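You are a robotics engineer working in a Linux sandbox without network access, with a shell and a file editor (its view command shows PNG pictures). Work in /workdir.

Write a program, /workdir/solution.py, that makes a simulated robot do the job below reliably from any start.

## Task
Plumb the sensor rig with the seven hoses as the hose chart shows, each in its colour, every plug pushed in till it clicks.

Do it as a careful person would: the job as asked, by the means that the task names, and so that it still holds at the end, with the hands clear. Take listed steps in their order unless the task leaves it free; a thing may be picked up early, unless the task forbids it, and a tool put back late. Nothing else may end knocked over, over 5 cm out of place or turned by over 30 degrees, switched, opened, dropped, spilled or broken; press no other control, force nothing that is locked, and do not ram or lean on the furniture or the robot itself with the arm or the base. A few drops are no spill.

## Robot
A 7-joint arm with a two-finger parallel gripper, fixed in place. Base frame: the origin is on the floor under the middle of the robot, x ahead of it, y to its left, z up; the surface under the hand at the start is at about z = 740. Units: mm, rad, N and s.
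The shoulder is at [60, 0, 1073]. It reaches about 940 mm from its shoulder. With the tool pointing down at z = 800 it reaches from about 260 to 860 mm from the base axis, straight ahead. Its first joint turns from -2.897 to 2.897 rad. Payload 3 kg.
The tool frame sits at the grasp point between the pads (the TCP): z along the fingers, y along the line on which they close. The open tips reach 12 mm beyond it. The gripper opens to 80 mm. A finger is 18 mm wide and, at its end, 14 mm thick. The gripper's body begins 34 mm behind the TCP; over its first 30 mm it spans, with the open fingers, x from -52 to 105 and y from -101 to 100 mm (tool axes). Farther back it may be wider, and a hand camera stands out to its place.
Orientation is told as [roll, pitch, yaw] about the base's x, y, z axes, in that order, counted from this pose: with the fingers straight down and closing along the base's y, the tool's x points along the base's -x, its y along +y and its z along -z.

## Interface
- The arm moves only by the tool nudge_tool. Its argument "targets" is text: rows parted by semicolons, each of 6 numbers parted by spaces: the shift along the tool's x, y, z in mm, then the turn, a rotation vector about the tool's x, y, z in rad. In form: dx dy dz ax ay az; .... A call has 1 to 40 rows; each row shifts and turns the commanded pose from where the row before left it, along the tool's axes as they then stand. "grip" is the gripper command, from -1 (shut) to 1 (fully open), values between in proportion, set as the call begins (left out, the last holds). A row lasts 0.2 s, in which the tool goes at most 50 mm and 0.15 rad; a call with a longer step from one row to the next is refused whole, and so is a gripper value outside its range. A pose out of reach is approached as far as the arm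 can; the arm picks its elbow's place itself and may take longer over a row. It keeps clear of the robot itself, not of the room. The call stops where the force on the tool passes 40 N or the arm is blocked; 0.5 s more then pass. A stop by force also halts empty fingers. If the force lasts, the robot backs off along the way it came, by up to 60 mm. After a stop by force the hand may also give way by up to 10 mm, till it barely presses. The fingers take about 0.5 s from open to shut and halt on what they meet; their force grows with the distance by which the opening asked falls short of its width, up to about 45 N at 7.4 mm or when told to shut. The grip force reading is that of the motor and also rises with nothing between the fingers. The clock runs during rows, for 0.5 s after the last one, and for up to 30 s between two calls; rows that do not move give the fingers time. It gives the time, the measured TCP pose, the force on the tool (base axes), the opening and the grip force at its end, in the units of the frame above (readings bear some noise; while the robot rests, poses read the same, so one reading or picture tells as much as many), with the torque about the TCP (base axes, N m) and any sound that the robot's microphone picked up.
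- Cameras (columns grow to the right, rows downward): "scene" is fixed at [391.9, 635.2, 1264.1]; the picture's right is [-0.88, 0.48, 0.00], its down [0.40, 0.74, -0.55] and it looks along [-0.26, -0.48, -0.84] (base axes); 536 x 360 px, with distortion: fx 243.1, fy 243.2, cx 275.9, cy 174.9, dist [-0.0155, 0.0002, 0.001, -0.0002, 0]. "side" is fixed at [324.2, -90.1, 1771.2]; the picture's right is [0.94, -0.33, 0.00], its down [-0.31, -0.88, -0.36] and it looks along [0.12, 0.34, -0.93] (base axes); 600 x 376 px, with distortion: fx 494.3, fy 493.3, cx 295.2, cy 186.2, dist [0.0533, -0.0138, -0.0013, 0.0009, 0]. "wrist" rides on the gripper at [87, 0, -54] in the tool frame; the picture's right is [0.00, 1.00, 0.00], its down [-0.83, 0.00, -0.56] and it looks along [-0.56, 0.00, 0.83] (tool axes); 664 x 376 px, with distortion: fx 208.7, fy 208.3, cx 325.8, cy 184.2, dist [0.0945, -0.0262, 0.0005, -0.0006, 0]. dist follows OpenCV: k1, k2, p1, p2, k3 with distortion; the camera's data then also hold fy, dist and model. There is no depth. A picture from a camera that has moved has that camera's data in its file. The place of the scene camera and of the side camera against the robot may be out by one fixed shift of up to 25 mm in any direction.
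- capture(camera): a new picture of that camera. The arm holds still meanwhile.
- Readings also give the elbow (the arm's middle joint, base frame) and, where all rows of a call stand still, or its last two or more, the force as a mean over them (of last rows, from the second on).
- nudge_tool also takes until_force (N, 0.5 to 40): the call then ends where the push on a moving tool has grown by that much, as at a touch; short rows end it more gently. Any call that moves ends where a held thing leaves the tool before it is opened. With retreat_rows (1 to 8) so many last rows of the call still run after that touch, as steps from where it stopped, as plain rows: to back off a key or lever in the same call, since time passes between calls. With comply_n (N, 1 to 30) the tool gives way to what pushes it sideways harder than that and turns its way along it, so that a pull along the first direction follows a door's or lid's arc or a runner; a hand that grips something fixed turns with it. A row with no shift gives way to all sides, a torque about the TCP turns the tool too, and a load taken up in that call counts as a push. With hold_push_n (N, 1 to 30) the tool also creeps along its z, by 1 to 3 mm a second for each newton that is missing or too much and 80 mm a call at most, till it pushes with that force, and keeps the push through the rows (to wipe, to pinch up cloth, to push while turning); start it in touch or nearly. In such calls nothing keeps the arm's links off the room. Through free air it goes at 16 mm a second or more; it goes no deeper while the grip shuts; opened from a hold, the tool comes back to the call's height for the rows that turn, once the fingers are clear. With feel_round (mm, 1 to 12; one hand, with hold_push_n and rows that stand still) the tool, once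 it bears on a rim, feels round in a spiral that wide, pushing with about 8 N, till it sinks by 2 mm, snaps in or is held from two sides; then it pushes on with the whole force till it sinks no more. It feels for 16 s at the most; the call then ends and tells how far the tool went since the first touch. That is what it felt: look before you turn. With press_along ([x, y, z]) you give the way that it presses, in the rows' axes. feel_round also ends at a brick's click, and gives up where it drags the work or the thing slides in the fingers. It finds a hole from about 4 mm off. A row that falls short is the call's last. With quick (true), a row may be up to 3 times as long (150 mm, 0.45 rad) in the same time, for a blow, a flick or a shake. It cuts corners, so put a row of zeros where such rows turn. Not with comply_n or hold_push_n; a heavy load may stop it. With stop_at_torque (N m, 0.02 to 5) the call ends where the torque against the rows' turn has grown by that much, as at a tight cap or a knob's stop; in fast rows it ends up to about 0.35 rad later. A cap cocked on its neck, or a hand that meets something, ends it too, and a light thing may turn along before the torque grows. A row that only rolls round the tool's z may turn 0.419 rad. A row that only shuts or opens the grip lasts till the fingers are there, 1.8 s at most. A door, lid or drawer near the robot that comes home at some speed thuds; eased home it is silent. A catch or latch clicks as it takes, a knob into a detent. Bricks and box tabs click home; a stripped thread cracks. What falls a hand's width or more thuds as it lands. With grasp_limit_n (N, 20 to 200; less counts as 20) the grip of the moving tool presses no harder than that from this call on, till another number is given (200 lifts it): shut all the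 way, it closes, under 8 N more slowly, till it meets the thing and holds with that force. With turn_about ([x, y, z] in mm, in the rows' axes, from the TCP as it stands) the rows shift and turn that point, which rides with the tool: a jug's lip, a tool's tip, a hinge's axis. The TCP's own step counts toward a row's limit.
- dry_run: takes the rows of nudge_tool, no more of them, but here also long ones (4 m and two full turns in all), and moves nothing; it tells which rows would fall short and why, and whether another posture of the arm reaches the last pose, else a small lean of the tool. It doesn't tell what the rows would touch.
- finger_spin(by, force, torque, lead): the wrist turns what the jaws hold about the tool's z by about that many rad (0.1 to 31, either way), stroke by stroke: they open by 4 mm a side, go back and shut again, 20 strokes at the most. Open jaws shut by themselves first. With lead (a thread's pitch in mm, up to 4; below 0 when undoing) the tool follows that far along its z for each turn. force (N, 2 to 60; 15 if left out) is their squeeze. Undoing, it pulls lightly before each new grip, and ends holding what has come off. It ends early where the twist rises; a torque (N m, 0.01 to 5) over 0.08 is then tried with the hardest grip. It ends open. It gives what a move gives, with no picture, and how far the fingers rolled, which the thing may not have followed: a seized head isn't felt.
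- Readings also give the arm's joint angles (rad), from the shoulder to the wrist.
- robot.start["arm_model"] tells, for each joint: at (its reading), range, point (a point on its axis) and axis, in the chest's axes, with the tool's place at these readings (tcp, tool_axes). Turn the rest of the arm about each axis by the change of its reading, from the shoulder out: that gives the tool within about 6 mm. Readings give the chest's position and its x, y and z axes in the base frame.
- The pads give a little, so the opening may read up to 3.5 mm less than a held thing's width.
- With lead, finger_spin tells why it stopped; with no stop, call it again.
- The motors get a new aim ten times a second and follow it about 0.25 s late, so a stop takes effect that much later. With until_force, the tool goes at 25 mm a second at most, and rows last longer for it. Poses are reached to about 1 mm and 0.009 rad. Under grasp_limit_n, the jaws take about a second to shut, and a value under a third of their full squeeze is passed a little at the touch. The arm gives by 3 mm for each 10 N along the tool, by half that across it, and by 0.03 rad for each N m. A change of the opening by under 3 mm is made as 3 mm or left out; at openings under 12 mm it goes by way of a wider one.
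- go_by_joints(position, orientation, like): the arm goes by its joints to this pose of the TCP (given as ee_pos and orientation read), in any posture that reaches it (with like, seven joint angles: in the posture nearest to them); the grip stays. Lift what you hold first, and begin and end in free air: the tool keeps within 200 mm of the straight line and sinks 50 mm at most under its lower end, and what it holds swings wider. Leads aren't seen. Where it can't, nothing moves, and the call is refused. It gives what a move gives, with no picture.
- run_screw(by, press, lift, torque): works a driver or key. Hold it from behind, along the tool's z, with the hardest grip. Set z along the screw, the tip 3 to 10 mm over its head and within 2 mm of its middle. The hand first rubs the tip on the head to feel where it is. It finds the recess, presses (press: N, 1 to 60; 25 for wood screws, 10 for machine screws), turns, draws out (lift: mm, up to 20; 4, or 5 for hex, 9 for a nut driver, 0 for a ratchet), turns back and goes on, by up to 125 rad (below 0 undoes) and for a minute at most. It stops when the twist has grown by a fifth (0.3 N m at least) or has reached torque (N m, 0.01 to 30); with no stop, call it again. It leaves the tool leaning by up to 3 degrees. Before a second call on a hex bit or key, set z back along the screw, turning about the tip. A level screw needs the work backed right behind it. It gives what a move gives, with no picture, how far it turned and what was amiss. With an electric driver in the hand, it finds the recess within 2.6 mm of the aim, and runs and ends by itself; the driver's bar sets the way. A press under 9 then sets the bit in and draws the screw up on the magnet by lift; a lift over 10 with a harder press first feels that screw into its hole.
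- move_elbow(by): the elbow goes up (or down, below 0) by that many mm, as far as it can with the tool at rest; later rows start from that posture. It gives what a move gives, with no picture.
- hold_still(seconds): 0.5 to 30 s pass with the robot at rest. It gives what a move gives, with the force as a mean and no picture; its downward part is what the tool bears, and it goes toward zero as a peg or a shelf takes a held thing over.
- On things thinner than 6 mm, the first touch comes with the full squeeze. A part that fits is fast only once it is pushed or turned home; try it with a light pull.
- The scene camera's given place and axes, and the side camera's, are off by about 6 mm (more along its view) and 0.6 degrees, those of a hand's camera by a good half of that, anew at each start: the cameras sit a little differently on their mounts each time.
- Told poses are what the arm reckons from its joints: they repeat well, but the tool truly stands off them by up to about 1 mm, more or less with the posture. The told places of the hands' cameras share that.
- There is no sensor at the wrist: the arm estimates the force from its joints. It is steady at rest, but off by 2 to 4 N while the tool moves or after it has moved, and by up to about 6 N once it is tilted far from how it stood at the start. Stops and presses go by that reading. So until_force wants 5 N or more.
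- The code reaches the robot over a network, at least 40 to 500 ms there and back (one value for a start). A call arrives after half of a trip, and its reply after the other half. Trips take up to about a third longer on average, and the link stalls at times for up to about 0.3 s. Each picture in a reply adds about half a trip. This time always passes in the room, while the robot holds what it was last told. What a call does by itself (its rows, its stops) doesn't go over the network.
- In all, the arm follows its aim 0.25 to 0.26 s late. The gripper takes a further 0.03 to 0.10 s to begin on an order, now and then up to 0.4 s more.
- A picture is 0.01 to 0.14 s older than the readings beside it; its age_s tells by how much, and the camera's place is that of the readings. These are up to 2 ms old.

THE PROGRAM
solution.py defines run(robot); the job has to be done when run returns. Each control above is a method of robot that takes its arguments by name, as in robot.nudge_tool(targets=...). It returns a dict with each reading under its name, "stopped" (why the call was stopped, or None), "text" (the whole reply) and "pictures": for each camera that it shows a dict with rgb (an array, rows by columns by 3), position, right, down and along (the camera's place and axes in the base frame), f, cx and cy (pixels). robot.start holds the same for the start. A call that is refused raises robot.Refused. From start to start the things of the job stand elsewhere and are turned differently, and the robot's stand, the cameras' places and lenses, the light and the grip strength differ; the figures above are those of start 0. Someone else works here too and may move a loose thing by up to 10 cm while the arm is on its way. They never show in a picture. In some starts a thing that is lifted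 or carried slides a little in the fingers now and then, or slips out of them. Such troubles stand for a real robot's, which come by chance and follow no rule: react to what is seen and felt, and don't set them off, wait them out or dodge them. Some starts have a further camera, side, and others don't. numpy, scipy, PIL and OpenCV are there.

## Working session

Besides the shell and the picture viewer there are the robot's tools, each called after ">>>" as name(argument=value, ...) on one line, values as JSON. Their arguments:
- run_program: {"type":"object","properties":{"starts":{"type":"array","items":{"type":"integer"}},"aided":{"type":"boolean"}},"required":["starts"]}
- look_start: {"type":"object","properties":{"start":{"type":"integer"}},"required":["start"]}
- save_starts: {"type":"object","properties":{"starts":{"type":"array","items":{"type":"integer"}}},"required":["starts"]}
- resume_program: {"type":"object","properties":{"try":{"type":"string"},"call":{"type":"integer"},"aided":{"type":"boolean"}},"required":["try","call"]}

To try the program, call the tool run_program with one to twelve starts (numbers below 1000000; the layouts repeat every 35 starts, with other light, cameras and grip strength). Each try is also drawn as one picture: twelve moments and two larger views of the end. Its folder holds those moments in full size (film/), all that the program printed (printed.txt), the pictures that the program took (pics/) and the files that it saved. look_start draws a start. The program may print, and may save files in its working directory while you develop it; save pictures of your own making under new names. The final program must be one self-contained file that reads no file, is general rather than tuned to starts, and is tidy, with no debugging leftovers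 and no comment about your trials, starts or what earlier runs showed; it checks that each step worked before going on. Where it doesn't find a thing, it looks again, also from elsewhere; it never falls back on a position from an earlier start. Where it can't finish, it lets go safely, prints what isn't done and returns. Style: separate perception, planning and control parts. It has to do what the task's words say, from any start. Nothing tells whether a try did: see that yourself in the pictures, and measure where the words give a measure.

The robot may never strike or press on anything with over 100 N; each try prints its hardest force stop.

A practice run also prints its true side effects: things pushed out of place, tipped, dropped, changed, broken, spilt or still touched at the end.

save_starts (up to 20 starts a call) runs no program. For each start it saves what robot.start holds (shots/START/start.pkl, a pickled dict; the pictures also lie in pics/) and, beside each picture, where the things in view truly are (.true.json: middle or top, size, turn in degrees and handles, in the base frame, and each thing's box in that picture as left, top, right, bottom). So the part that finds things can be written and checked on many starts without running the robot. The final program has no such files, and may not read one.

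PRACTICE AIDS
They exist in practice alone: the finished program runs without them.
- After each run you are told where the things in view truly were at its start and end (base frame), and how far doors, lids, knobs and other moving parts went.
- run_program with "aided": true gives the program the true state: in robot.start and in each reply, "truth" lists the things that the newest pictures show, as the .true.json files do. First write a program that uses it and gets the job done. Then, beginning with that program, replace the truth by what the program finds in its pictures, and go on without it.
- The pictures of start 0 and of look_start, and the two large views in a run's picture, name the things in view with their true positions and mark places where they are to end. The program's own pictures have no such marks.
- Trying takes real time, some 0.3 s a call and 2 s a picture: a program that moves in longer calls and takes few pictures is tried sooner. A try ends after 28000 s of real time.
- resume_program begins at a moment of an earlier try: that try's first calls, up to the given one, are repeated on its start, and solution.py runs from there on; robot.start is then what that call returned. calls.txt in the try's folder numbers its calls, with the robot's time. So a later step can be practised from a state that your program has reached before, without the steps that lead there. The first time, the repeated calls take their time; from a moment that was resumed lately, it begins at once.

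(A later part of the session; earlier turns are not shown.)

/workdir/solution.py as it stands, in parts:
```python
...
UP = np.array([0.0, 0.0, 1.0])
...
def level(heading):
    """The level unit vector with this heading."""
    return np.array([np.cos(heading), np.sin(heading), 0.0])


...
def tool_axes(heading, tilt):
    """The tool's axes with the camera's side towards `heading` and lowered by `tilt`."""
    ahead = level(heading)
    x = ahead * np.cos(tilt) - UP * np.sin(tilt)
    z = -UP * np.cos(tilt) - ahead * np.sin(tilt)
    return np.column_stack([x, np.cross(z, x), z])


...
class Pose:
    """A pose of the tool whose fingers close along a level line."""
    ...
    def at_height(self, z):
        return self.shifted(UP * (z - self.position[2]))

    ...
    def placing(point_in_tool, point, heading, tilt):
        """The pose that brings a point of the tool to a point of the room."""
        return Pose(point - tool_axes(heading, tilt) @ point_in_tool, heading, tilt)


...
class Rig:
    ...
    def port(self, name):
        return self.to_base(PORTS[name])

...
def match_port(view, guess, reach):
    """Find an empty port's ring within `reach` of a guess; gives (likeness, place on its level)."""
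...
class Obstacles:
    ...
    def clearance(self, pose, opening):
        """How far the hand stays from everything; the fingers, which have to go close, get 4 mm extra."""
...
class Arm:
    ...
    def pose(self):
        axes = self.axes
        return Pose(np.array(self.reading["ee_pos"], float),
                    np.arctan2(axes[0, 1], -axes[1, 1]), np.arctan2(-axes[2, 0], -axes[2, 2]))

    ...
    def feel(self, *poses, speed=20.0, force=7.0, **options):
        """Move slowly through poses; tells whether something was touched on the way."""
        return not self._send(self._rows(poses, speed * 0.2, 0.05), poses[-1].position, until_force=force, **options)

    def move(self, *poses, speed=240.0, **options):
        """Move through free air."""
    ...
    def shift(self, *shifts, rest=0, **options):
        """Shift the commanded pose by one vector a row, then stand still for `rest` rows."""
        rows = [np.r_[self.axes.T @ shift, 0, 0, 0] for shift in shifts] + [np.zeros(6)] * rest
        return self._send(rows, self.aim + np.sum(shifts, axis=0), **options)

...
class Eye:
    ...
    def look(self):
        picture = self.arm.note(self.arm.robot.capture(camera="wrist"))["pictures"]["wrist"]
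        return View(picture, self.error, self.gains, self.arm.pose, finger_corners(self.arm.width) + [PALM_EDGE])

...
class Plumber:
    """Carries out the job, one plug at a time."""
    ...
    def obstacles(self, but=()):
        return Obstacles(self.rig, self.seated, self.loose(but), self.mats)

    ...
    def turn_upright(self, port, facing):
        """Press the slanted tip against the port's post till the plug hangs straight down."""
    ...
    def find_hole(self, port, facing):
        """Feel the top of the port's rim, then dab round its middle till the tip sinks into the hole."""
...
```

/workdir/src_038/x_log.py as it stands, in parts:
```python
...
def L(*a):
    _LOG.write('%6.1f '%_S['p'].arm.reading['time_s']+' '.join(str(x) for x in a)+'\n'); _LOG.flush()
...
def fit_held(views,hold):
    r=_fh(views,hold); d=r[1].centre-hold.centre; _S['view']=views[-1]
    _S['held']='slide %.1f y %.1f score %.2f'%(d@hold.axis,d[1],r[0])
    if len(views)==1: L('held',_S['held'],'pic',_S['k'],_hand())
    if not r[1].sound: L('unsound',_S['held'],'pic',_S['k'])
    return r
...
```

View /workdir/view/a.png

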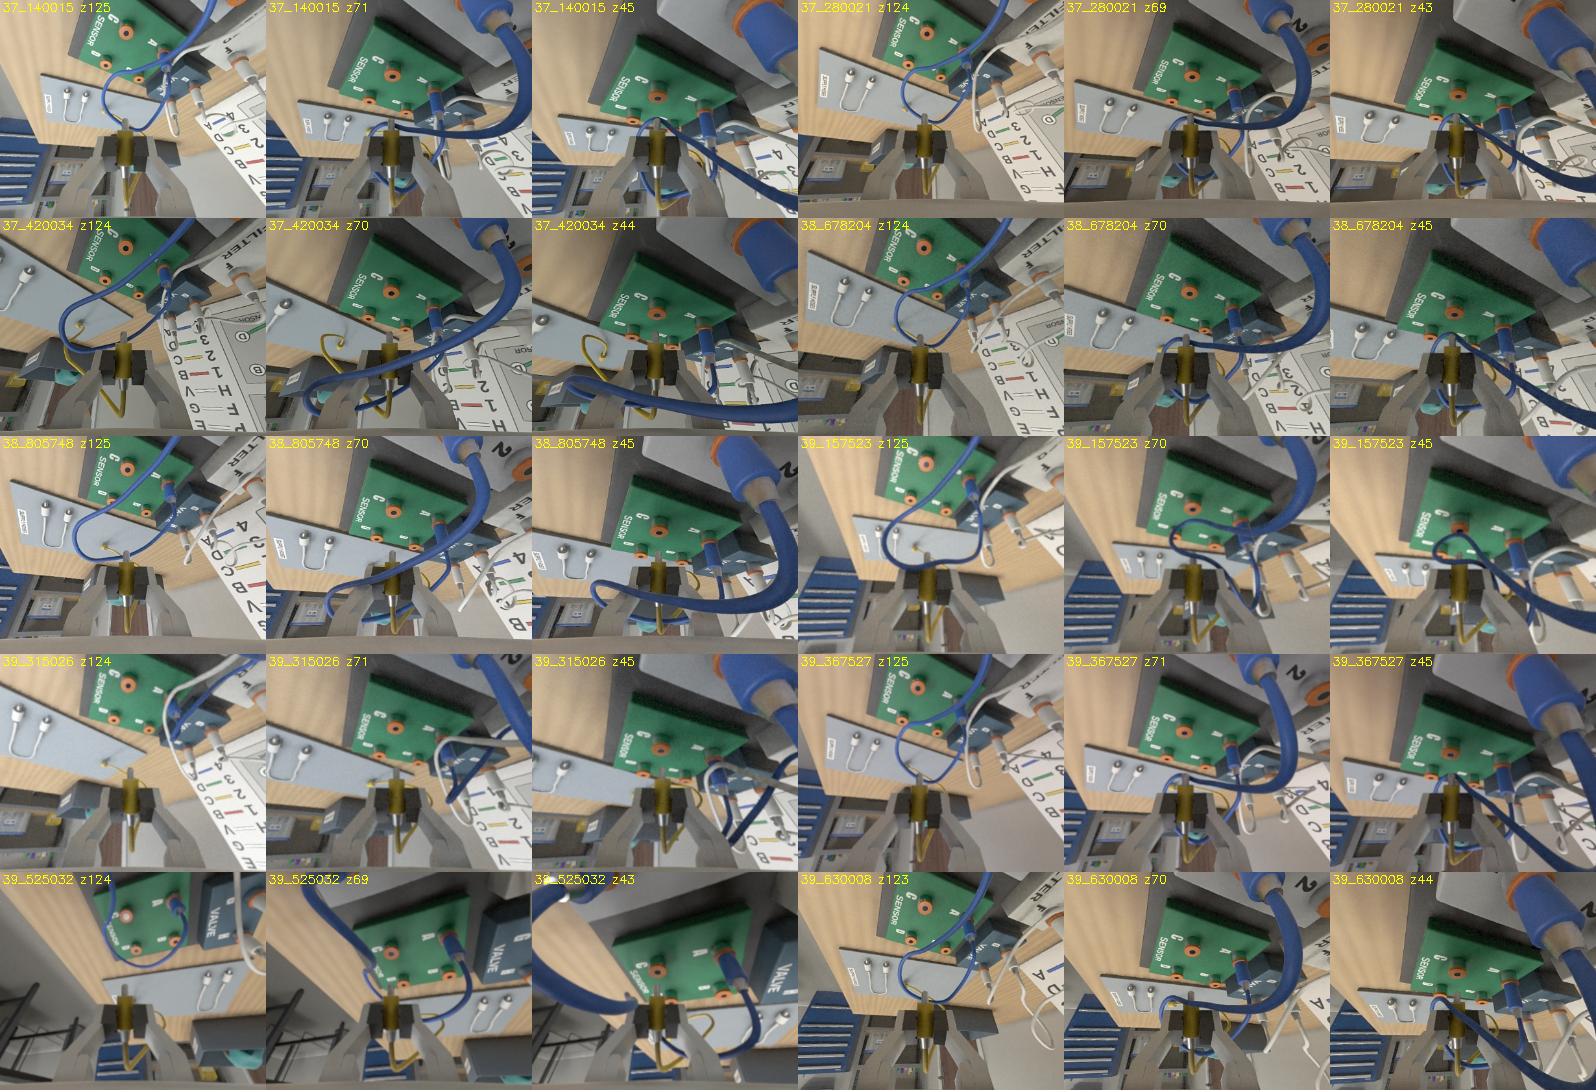

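```bash
cd /workdir; cp solution.py src_038/solution_clean.py; cat > src/x_exp.py <<'EOF'

CHART = (("white", "HV"), ("blue", "4A"), ("yellow", "2C"))
_seat0 = Plumber.seat
def _seat(s, name, facing):
    if name != 'C': return _seat0(s, name, facing)
    arm = s.arm; port = s.rig.port(name); ahead, left = level(facing[0]), level(facing[0] + np.pi / 2)
    top = arm.pose; obs = s.obstacles()
    def at(f, l, h): return Pose.placing(s.holding.ball, port + f * ahead + l * left + UP * h, *facing)
    def shot(tag):
        v = s.eye.look(); L('EXP', tag, 'pic', _S['k'])
        pickle.dump((tag, _S['k'], v.picture['rgb'], {k: x for k, x in v.picture.items() if k != 'rgb'}, s.eye.error, s.eye.gains, v.pose.position, v.pose.heading, v.pose.tilt,
                     s.holding.centre, s.holding.lean, port, arm.width), open('exp_%s.pkl' % tag, 'wb'))
    def rise():
        arm.feel(arm.pose.at_height(top.position[2] + 15), speed=25, force=10)
    def down(path):
        for f, l, h in path:
            c = obs.clearance(at(f, l, h), 12.0)
            if c < 2: L('EXP blocked', f, l, h, c); return False
        arm.move(at(*path[0]).at_height(top.position[2]), speed=80)
        arm.move(*[at(*p) for p in path], speed=60)
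        return True
    # two more views for the loop's shape
    for tag, f, l in (('top0', 0, 0), ('top1', -50, 45), ('top2', -50, -45)):
        arm.move(at(f, l, 0).at_height(top.position[2] + 10), speed=80); shot(tag)
    V = {'straight': [(0, 0, 19)],
         'back20': [(-20, 0, 22), (0, 0, 19)],
         'back35': [(-35, 0, 22), (0, 0, 19)],
         'backright': [(-25, -14, 26), (0, 0, 19)],
         'left40': [(10, 40, 19), (0, 0, 19)],
         'stirback': [(0, 0, 19), (-30, 0, 19), (0, 0, 19)],
         'stirright': [(0, 0, 26), (-15, -20, 26), (0, 0, 19)],
         'stirround': [(0, 0, 24), (-28, 0, 24), (-12, -20, 26), (10, 25, 24), (0, 0, 19)]}
    for tag, path in V.items():
        if down(path): shot(tag)
        rise()
    for tag, path in (('hole_straight', V['straight']), ('hole_stirback', V['stirback'])):
        try:
            down(path)
            seen = match_port(s.eye.look(), port, 8.0)
            p = seen[1] if seen[0] > 0.7 else port
            if tag == 'hole_straight':
                sc, hold = fit_held([s.eye.look()], s.holding)
                if sc > 0.15: s.holding = hold
            s.turn_upright(p, facing); s.find_hole(p, facing); shot(tag)
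        except Trouble as e:
            L('EXP', tag, e)
        arm.shift(*[UP * 3] * 6, until_force=12); rise()
    raise _Cap
Plumber.seat = _seat
_tu = Plumber.turn_upright
def _tu2(s, port, facing):
    _S['P'] = port; _S['B'] = tool_axes(facing[0], 0) * [1, -1, -1]; _S.setdefault('t', [])
    return _tu(s, port, facing)
Plumber.turn_upright = _tu2
EOF
sh dev/mk.sh src/x_log.py src/x_exp.py
```

```text
1958 solution.py
```

>>> run_program(starts=[157523,367527,140015,280021,678204,210024,614430,741976,630008,315026], aided=true)

```text
start 157523: the program ran to its end; ended at 30 s after 31 calls; force stops 0; side effects: none; picture: runs/040_start157523/film.png
truly, at the start (base frame, mm): red hose middle [268.0, 387.0, 751.0]; red hose plug middle [316.0, 306.0, 754.0], turned 42.0 degrees; red hose plug middle [344.0, 332.0, 754.0], turned -137.0 degrees; white hose middle [835.0, -12.0, 751.0]; white hose plug middle [754.0, 36.0, 754.0], turned -132.0 degrees; white hose plug middle [780.0, 64.0, 754.0], turned 47.0 degrees; white hose middle [774.0, -79.0, 751.0]; white hose plug middle [693.0, -31.0, 754.0], turned -132.0 degrees; white hose plug middle [719.0, -3.0, 754.0], turned 47.0 degrees; white hose middle [713.0, -145.0, 751.0]; white hose plug middle [633.0, -97.0, 754.0], turned -132.0 degrees; white hose plug middle [658.0, -69.0, 754.0], turned 47.0 degrees; yellow hose middle [215.0, 338.0, 751.0]; yellow hose plug middle [263.0, 258.0, 754.0], turned -136.0 degrees; yellow hose plug middle [291.0, 283.0, 754.0], turned -136.0 degrees; green hose middle [375.0, 484.0, 751.0]
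truly, at the end (base frame, mm): red hose middle [268.0, 387.0, 751.0]; red hose plug middle [316.0, 306.0, 754.0], turned 42.0 degrees; red hose plug middle [344.0, 332.0, 754.0], turned -137.0 degrees; white hose middle [835.0, -12.0, 751.0]; white hose plug middle [754.0, 36.0, 754.0], turned -132.0 degrees; white hose plug middle [780.0, 64.0, 754.0], turned 47.0 degrees; white hose middle [774.0, -79.0, 751.0]; white hose plug middle [693.0, -31.0, 754.0], turned -132.0 degrees; white hose plug middle [719.0, -3.0, 754.0], turned 47.0 degrees; white hose middle [713.0, -145.0, 751.0]; white hose plug middle [633.0, -97.0, 754.0], turned -132.0 degrees; white hose plug middle [658.0, -69.0, 754.0], turned 47.0 degrees; yellow hose middle [215.0, 338.0, 751.0]; yellow hose plug middle [263.0, 258.0, 754.0], turned -136.0 degrees; yellow hose plug middle [291.0, 283.0, 754.0], turned -136.0 degrees; green hose middle [375.0, 484.0, 751.0]
for plug in self.lying[colour]
                                  ~~~~~~~~~~^^^^^^^^
KeyError: 'red'

seated

start 367527: the program ran to its end; ended at 35 s after 31 calls; force stops 0; side effects: none; picture: runs/040_start367527/film.png
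truly, at the start (base frame, mm): red hose middle [272.0, 407.0, 751.0]; red hose plug middle [327.0, 330.0, 754.0], turned 47.0 degrees; red hose plug middle [353.0, 359.0, 754.0], turned -132.0 degrees; white hose middle [830.0, -20.0, 751.0]; white hose plug middle [757.0, 39.0, 754.0], turned -140.0 degrees; white hose plug middle [787.0, 63.0, 754.0], turned 39.0 degrees; white hose middle [760.0, -77.0, 751.0]; white hose plug middle [687.0, -18.0, 754.0], turned -140.0 degrees; white hose plug middle [717.0, 6.0, 754.0], turned 39.0 degrees; white hose middle [691.0, -134.0, 751.0]; white hose plug middle [618.0, -75.0, 754.0], turned -140.0 degrees; white hose plug middle [647.0, -51.0, 754.0], turned 39.0 degrees; yellow hose middle [223.0, 353.0, 751.0]; yellow hose plug middle [279.0, 277.0, 754.0], turned -131.0 degrees; yellow hose plug middle [304.0, 305.0, 754.0], turned -131.0 degrees; green hose middle [369.0, 512.0, 751.0]
truly, at the end (base frame, mm): red hose middle [272.0, 407.0, 751.0]; red hose plug middle [327.0, 330.0, 754.0], turned 47.0 degrees; red hose plug middle [353.0, 359.0, 754.0], turned -132.0 degrees; white hose middle [830.0, -20.0, 751.0]; white hose plug middle [757.0, 39.0, 754.0], turned -140.0 degrees; white hose plug middle [787.0, 63.0, 754.0], turned 39.0 degrees; white hose middle [760.0, -77.0, 751.0]; white hose plug middle [687.0, -18.0, 754.0], turned -140.0 degrees; white hose plug middle [717.0, 6.0, 754.0], turned 39.0 degrees; white hose middle [691.0, -134.0, 751.0]; white hose plug middle [618.0, -75.0, 754.0], turned -140.0 degrees; white hose plug middle [647.0, -51.0, 754.0], turned 39.0 degrees; yellow hose middle [223.0, 353.0, 751.0]; yellow hose plug middle [279.0, 277.0, 754.0], turned -131.0 degrees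; yellow hose plug middle [304.0, 305.0, 754.0], turned -131.0 degrees; green hose middle [369.0, 512.0, 751.0]
for plug in self.lying[colour]
                                  ~~~~~~~~~~^^^^^^^^
KeyError: 'red'

seated

start 140015: the program ran to its end; ended at 35 s after 31 calls; force stops 0; side effects: none; picture: runs/040_start140015/film.png
truly, at the start (base frame, mm): red hose middle [583.0, 228.0, 751.0]; red hose plug middle [562.0, 136.0, 754.0], turned -2.0 degrees; red hose plug middle [600.0, 136.0, 754.0], turned 179.0 degrees; white hose middle [698.0, -444.0, 751.0]; white hose plug middle [682.0, -351.0, 754.0], turned 179.0 degrees; white hose plug middle [720.0, -352.0, 754.0], turned -2.0 degrees; white hose middle [608.0, -440.0, 751.0]; white hose plug middle [592.0, -347.0, 754.0], turned 179.0 degrees; white hose plug middle [630.0, -349.0, 754.0], turned -2.0 degrees; white hose middle [518.0, -437.0, 751.0]; white hose plug middle [502.0, -344.0, 754.0], turned 179.0 degrees; white hose plug middle [540.0, -345.0, 754.0], turned -2.0 degrees; yellow hose middle [511.0, 229.0, 751.0]; yellow hose plug middle [490.0, 138.0, 754.0], turned -180.0 degrees; yellow hose plug middle [528.0, 137.0, 754.0], turned 180.0 degrees; green hose middle [727.0, 224.0, 751.0]
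truly, at the end (base frame, mm): red hose middle [583.0, 228.0, 751.0]; red hose plug middle [562.0, 136.0, 754.0], turned -2.0 degrees; red hose plug middle [600.0, 136.0, 754.0], turned 179.0 degrees; white hose middle [698.0, -444.0, 751.0]; white hose plug middle [682.0, -351.0, 754.0], turned 179.0 degrees; white hose plug middle [720.0, -352.0, 754.0], turned -2.0 degrees; white hose middle [608.0, -440.0, 751.0]; white hose plug middle [592.0, -347.0, 754.0], turned 179.0 degrees; white hose plug middle [630.0, -349.0, 754.0], turned -2.0 degrees; white hose middle [518.0, -437.0, 751.0]; white hose plug middle [502.0, -344.0, 754.0], turned 179.0 degrees; white hose plug middle [540.0, -345.0, 754.0], turned -2.0 degrees; yellow hose middle [511.0, 229.0, 751.0]; yellow hose plug middle [490.0, 138.0, 754.0], turned -180.0 degrees; yellow hose plug middle [528.0, 137.0, 754.0], turned 180.0 degrees; green hose middle [727.0, 224.0, 751.0]
for plug in self.lying[colour]
                                  ~~~~~~~~~~^^^^^^^^
KeyError: 'red'

seated

start 280021: the program ran to its end; ended at 36 s after 31 calls; force stops 0; side effects: none; picture: runs/040_start280021/film.png
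truly, at the start (base frame, mm): red hose middle [403.0, 168.0, 751.0]; red hose plug middle [387.0, 76.0, 754.0], turned 1.0 degrees; red hose plug middle [425.0, 77.0, 754.0], turned -178.0 degrees; white hose middle [557.0, -475.0, 751.0]; white hose plug middle [541.0, -383.0, 754.0], turned 179.0 degrees; white hose plug middle [579.0, -384.0, 754.0], turned -2.0 degrees; white hose middle [468.0, -472.0, 751.0]; white hose plug middle [451.0, -380.0, 754.0], turned 179.0 degrees; white hose plug middle [489.0, -381.0, 754.0], turned -2.0 degrees; white hose middle [378.0, -470.0, 751.0]; white hose plug middle [361.0, -377.0, 754.0], turned 179.0 degrees; white hose plug middle [399.0, -378.0, 754.0], turned -2.0 degrees; yellow hose middle [331.0, 166.0, 751.0]; yellow hose plug middle [315.0, 74.0, 754.0], turned -177.0 degrees; yellow hose plug middle [353.0, 75.0, 754.0], turned -177.0 degrees; green hose middle [547.0, 172.0, 751.0]
truly, at the end (base frame, mm): red hose middle [403.0, 168.0, 751.0]; red hose plug middle [387.0, 76.0, 754.0], turned 1.0 degrees; red hose plug middle [425.0, 77.0, 754.0], turned -178.0 degrees; white hose middle [557.0, -475.0, 751.0]; white hose plug middle [541.0, -383.0, 754.0], turned 179.0 degrees; white hose plug middle [579.0, -384.0, 754.0], turned -2.0 degrees; white hose middle [468.0, -472.0, 751.0]; white hose plug middle [451.0, -380.0, 754.0], turned 179.0 degrees; white hose plug middle [489.0, -381.0, 754.0], turned -2.0 degrees; white hose middle [378.0, -470.0, 751.0]; white hose plug middle [361.0, -377.0, 754.0], turned 179.0 degrees; white hose plug middle [399.0, -378.0, 754.0], turned -2.0 degrees; yellow hose middle [331.0, 166.0, 751.0]; yellow hose plug middle [315.0, 74.0, 754.0], turned -177.0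 degrees; yellow hose plug middle [353.0, 75.0, 754.0], turned -177.0 degrees; green hose middle [547.0, 172.0, 751.0]
for plug in self.lying[colour]
                                  ~~~~~~~~~~^^^^^^^^
KeyError: 'red'

seated

start 678204: the program ran to its end; ended at 32 s after 31 calls; force stops 0; side effects: none; picture: runs/040_start678204/film.png
truly, at the start (base frame, mm): red hose middle [248.0, 480.0, 751.0]; red hose plug middle [313.0, 412.0, 754.0], turned 55.0 degrees; red hose plug middle [335.0, 443.0, 754.0], turned -124.0 degrees; white hose middle [805.0, 115.0, 751.0]; white hose plug middle [726.0, 166.0, 754.0], turned -134.0 degrees; white hose plug middle [753.0, 193.0, 754.0], turned 45.0 degrees; white hose middle [741.0, 51.0, 751.0]; white hose plug middle [662.0, 102.0, 754.0], turned -134.0 degrees; white hose plug middle [689.0, 129.0, 754.0], turned 45.0 degrees; white hose middle [678.0, -13.0, 751.0]; white hose plug middle [599.0, 38.0, 754.0], turned -134.0 degrees; white hose plug middle [626.0, 65.0, 754.0], turned 45.0 degrees; yellow hose middle [207.0, 420.0, 751.0]; yellow hose plug middle [273.0, 353.0, 754.0], turned -123.0 degrees; yellow hose plug middle [294.0, 384.0, 754.0], turned -123.0 degrees; green hose middle [330.0, 598.0, 751.0]
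truly, at the end (base frame, mm): red hose middle [248.0, 480.0, 751.0]; red hose plug middle [313.0, 412.0, 754.0], turned 55.0 degrees; red hose plug middle [335.0, 443.0, 754.0], turned -124.0 degrees; white hose middle [805.0, 115.0, 751.0]; white hose plug middle [726.0, 166.0, 754.0], turned -134.0 degrees; white hose plug middle [753.0, 193.0, 754.0], turned 45.0 degrees; white hose middle [741.0, 51.0, 751.0]; white hose plug middle [662.0, 102.0, 754.0], turned -134.0 degrees; white hose plug middle [689.0, 129.0, 754.0], turned 45.0 degrees; white hose middle [678.0, -13.0, 751.0]; white hose plug middle [599.0, 38.0, 754.0], turned -134.0 degrees; white hose plug middle [626.0, 65.0, 754.0], turned 45.0 degrees; yellow hose middle [207.0, 420.0, 751.0]; yellow hose plug middle [273.0, 353.0, 754.0], turned -123.0 degrees; yellow hose plug middle [294.0, 384.0, 754.0], turned -123.0 degrees; green hose middle [330.0, 598.0, 751.0]
for plug in self.lying[colour]
                                  ~~~~~~~~~~^^^^^^^^
KeyError: 'red'

seated

start 210024: the program ran to its end; ended at 36 s after 31 calls; force stops 0; side effects: none; picture: runs/040_start210024/film.png
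truly, at the start (base frame, mm): red hose middle [461.0, 121.0, 751.0]; red hose plug middle [447.0, 28.0, 754.0], turned 2.0 degrees; red hose plug middle [485.0, 30.0, 754.0], turned -177.0 degrees; white hose middle [608.0, -526.0, 751.0]; white hose plug middle [586.0, -435.0, 754.0], turned -178.0 degrees; white hose plug middle [624.0, -433.0, 754.0], turned 1.0 degrees; white hose middle [518.0, -529.0, 751.0]; white hose plug middle [496.0, -437.0, 754.0], turned -178.0 degrees; white hose plug middle [534.0, -436.0, 754.0], turned 1.0 degrees; white hose middle [428.0, -531.0, 751.0]; white hose plug middle [406.0, -440.0, 754.0], turned -178.0 degrees; white hose plug middle [444.0, -439.0, 754.0], turned 1.0 degrees; yellow hose middle [389.0, 117.0, 751.0]; yellow hose plug middle [375.0, 24.0, 754.0], turned -175.0 degrees; yellow hose plug middle [413.0, 26.0, 754.0], turned -176.0 degrees; green hose middle [605.0, 128.0, 751.0]
truly, at the end (base frame, mm): red hose middle [461.0, 121.0, 751.0]; red hose plug middle [447.0, 28.0, 754.0], turned 2.0 degrees; red hose plug middle [485.0, 30.0, 754.0], turned -177.0 degrees; white hose middle [608.0, -526.0, 751.0]; white hose plug middle [586.0, -435.0, 754.0], turned -178.0 degrees; white hose plug middle [624.0, -433.0, 754.0], turned 1.0 degrees; white hose middle [518.0, -529.0, 751.0]; white hose plug middle [496.0, -437.0, 754.0], turned -178.0 degrees; white hose plug middle [534.0, -436.0, 754.0], turned 1.0 degrees; white hose middle [428.0, -531.0, 751.0]; white hose plug middle [406.0, -440.0, 754.0], turned -178.0 degrees; white hose plug middle [444.0, -439.0, 754.0], turned 1.0 degrees; yellow hose middle [389.0, 117.0, 751.0]; yellow hose plug middle [375.0, 24.0, 754.0], turned -175.0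 degrees; yellow hose plug middle [413.0, 26.0, 754.0], turned -176.0 degrees; green hose middle [605.0, 128.0, 751.0]
for plug in self.lying[colour]
                                  ~~~~~~~~~~^^^^^^^^
KeyError: 'red'

seated

start 614430: the program ran to its end; ended at 37 s after 31 calls; force stops 0; side effects: none; picture: runs/040_start614430/film.png
truly, at the start (base frame, mm): red hose middle [439.0, 204.0, 751.0]; red hose plug middle [413.0, 114.0, 754.0], turned -5.0 degrees; red hose plug middle [451.0, 111.0, 754.0], turned 176.0 degrees; white hose middle [536.0, -476.0, 751.0]; white hose plug middle [517.0, -384.0, 754.0], turned -179.0 degrees; white hose plug middle [555.0, -384.0, 754.0], turned 0.0 degrees; white hose middle [446.0, -476.0, 751.0]; white hose plug middle [427.0, -384.0, 754.0], turned -179.0 degrees; white hose plug middle [465.0, -384.0, 754.0], turned 0.0 degrees; white hose middle [356.0, -476.0, 751.0]; white hose plug middle [337.0, -384.0, 754.0], turned -179.0 degrees; white hose plug middle [375.0, -384.0, 754.0], turned 0.0 degrees; yellow hose middle [367.0, 210.0, 751.0]; yellow hose plug middle [341.0, 120.0, 754.0], turned 177.0 degrees; yellow hose plug middle [379.0, 117.0, 754.0], turned 177.0 degrees; green hose middle [583.0, 192.0, 751.0]
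truly, at the end (base frame, mm): red hose middle [439.0, 204.0, 751.0]; red hose plug middle [413.0, 114.0, 754.0], turned -5.0 degrees; red hose plug middle [451.0, 111.0, 754.0], turned 176.0 degrees; white hose middle [536.0, -476.0, 751.0]; white hose plug middle [517.0, -384.0, 754.0], turned -179.0 degrees; white hose plug middle [555.0, -384.0, 754.0], turned 0.0 degrees; white hose middle [446.0, -476.0, 751.0]; white hose plug middle [427.0, -384.0, 754.0], turned -179.0 degrees; white hose plug middle [465.0, -384.0, 754.0], turned 0.0 degrees; white hose middle [356.0, -476.0, 751.0]; white hose plug middle [337.0, -384.0, 754.0], turned -179.0 degrees; white hose plug middle [375.0, -384.0, 754.0], turned 0.0 degrees; yellow hose middle [367.0, 210.0, 751.0]; yellow hose plug middle [341.0, 120.0, 754.0], turned 177.0 degrees; yellow hose plug middle [379.0, 117.0, 754.0], turned 177.0 degrees; green hose middle [583.0, 192.0, 751.0]
for plug in self.lying[colour]
                                  ~~~~~~~~~~^^^^^^^^
KeyError: 'red'

seated

start 741976: the program ran to its end; ended at 32 s after 31 calls; force stops 0; side effects: none; picture: runs/040_start741976/film.png
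truly, at the start (base frame, mm): red hose middle [278.0, 378.0, 751.0]; red hose plug middle [339.0, 306.0, 754.0], turned 51.0 degrees; red hose plug middle [362.0, 336.0, 754.0], turned -128.0 degrees; white hose middle [853.0, 8.0, 751.0]; white hose plug middle [774.0, 60.0, 754.0], turned -134.0 degrees; white hose plug middle [802.0, 87.0, 754.0], turned 44.0 degrees; white hose middle [789.0, -55.0, 751.0]; white hose plug middle [710.0, -3.0, 754.0], turned -134.0 degrees; white hose plug middle [738.0, 24.0, 754.0], turned 44.0 degrees; white hose middle [725.0, -118.0, 751.0]; white hose plug middle [646.0, -66.0, 754.0], turned -134.0 degrees; white hose plug middle [674.0, -40.0, 754.0], turned 44.0 degrees; yellow hose middle [234.0, 321.0, 751.0]; yellow hose plug middle [294.0, 249.0, 754.0], turned -126.0 degrees; yellow hose plug middle [318.0, 279.0, 754.0], turned -127.0 degrees; green hose middle [367.0, 491.0, 751.0]
truly, at the end (base frame, mm): red hose middle [278.0, 378.0, 751.0]; red hose plug middle [339.0, 306.0, 754.0], turned 51.0 degrees; red hose plug middle [362.0, 336.0, 754.0], turned -128.0 degrees; white hose middle [853.0, 8.0, 751.0]; white hose plug middle [774.0, 60.0, 754.0], turned -134.0 degrees; white hose plug middle [802.0, 87.0, 754.0], turned 44.0 degrees; white hose middle [789.0, -55.0, 751.0]; white hose plug middle [710.0, -3.0, 754.0], turned -134.0 degrees; white hose plug middle [738.0, 24.0, 754.0], turned 44.0 degrees; white hose middle [725.0, -118.0, 751.0]; white hose plug middle [646.0, -66.0, 754.0], turned -134.0 degrees; white hose plug middle [674.0, -40.0, 754.0], turned 44.0 degrees; yellow hose middle [234.0, 321.0, 751.0]; yellow hose plug middle [294.0, 249.0, 754.0], turned -126.0 degrees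; yellow hose plug middle [318.0, 279.0, 754.0], turned -127.0 degrees; green hose middle [367.0, 491.0, 751.0]
for plug in self.lying[colour]
                                  ~~~~~~~~~~^^^^^^^^
KeyError: 'red'

seated

start 630008: the program ran to its end; ended at 31 s after 31 calls; force stops 0; side effects: none; picture: runs/040_start630008/film.png
truly, at the start (base frame, mm): red hose middle [287.0, 479.0, 751.0]; red hose plug middle [318.0, 390.0, 754.0], turned 31.0 degrees; red hose plug middle [351.0, 410.0, 754.0], turned -149.0 degrees; white hose middle [836.0, 55.0, 751.0]; white hose plug middle [757.0, 105.0, 754.0], turned -133.0 degrees; white hose plug middle [783.0, 133.0, 754.0], turned 46.0 degrees; white hose middle [774.0, -10.0, 751.0]; white hose plug middle [694.0, 40.0, 754.0], turned -133.0 degrees; white hose plug middle [721.0, 68.0, 754.0], turned 46.0 degrees; white hose middle [711.0, -75.0, 751.0]; white hose plug middle [632.0, -25.0, 754.0], turned -133.0 degrees; white hose plug middle [658.0, 3.0, 754.0], turned 46.0 degrees; yellow hose middle [225.0, 441.0, 751.0]; yellow hose plug middle [257.0, 353.0, 754.0], turned -147.0 degrees; yellow hose plug middle [289.0, 373.0, 754.0], turned -148.0 degrees; green hose middle [411.0, 553.0, 751.0]
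truly, at the end (base frame, mm): red hose middle [287.0, 479.0, 751.0]; red hose plug middle [318.0, 390.0, 754.0], turned 31.0 degrees; red hose plug middle [351.0, 410.0, 754.0], turned -149.0 degrees; white hose middle [836.0, 55.0, 751.0]; white hose plug middle [757.0, 105.0, 754.0], turned -133.0 degrees; white hose plug middle [783.0, 133.0, 754.0], turned 46.0 degrees; white hose middle [774.0, -10.0, 751.0]; white hose plug middle [694.0, 40.0, 754.0], turned -133.0 degrees; white hose plug middle [721.0, 68.0, 754.0], turned 46.0 degrees; white hose middle [711.0, -75.0, 751.0]; white hose plug middle [632.0, -25.0, 754.0], turned -133.0 degrees; white hose plug middle [658.0, 3.0, 754.0], turned 46.0 degrees; yellow hose middle [225.0, 441.0, 751.0]; yellow hose plug middle [257.0, 353.0, 754.0], turned -147.0 degrees; yellow hose plug middle [289.0, 373.0, 754.0], turned -148.0 degrees; green hose middle [411.0, 553.0, 751.0]
for plug in self.lying[colour]
                                  ~~~~~~~~~~^^^^^^^^
KeyError: 'red'

seated

start 315026: the program ran to its end; ended at 33 s after 31 calls; force stops 0; side effects: none; picture: runs/040_start315026/film.png
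truly, at the start (base frame, mm): red hose middle [233.0, 501.0, 751.0]; red hose plug middle [274.0, 417.0, 754.0], turned 38.0 degrees; red hose plug middle [304.0, 440.0, 754.0], turned -142.0 degrees; white hose middle [795.0, 94.0, 751.0]; white hose plug middle [719.0, 149.0, 754.0], turned -137.0 degrees; white hose plug middle [747.0, 175.0, 754.0], turned 42.0 degrees; white hose middle [728.0, 33.0, 751.0]; white hose plug middle [652.0, 89.0, 754.0], turned -137.0 degrees; white hose plug middle [680.0, 114.0, 754.0], turned 42.0 degrees; white hose middle [662.0, -27.0, 751.0]; white hose plug middle [586.0, 28.0, 754.0], turned -137.0 degrees; white hose plug middle [614.0, 54.0, 754.0], turned 42.0 degrees; yellow hose middle [176.0, 456.0, 751.0]; yellow hose plug middle [218.0, 372.0, 754.0], turned -140.0 degrees; yellow hose plug middle [248.0, 396.0, 754.0], turned -141.0 degrees; green hose middle [346.0, 589.0, 751.0]
truly, at the end (base frame, mm): red hose middle [233.0, 501.0, 751.0]; red hose plug middle [274.0, 417.0, 754.0], turned 38.0 degrees; red hose plug middle [304.0, 440.0, 754.0], turned -142.0 degrees; white hose middle [795.0, 94.0, 751.0]; white hose plug middle [719.0, 149.0, 754.0], turned -137.0 degrees; white hose plug middle [747.0, 175.0, 754.0], turned 42.0 degrees; white hose middle [728.0, 33.0, 751.0]; white hose plug middle [652.0, 89.0, 754.0], turned -137.0 degrees; white hose plug middle [680.0, 114.0, 754.0], turned 42.0 degrees; white hose middle [662.0, -27.0, 751.0]; white hose plug middle [586.0, 28.0, 754.0], turned -137.0 degrees; white hose plug middle [614.0, 54.0, 754.0], turned 42.0 degrees; yellow hose middle [176.0, 456.0, 751.0]; yellow hose plug middle [218.0, 372.0, 754.0], turned -140.0 degrees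; yellow hose plug middle [248.0, 396.0, 754.0], turned -141.0 degrees; green hose middle [346.0, 589.0, 751.0]
for plug in self.lying[colour]
                                  ~~~~~~~~~~^^^^^^^^
KeyError: 'red'

seated
```

```bash
cd /workdir; rm -rf runs/040_*; sed -i 's/^CHART = .*/CHART = CHART[1:]/' src/x_exp.py; head -4 src/x_exp.py; sh dev/mk.sh src/x_log.py src/x_exp.py; python3 - <<'EOF'
import os; os.chdir('/tmp')
exec(open('/workdir/solution.py').read()); print(CHART)
EOF
```

```text
CHART = CHART[1:]
_seat0 = Plumber.seat
def _seat(s, name, facing):
1958 solution.py
(('white', 'HV'), ('blue', '4A'), ('yellow', '2C'), ('red', '1B'), ('green', '3D'), ('white', 'PE'))
```

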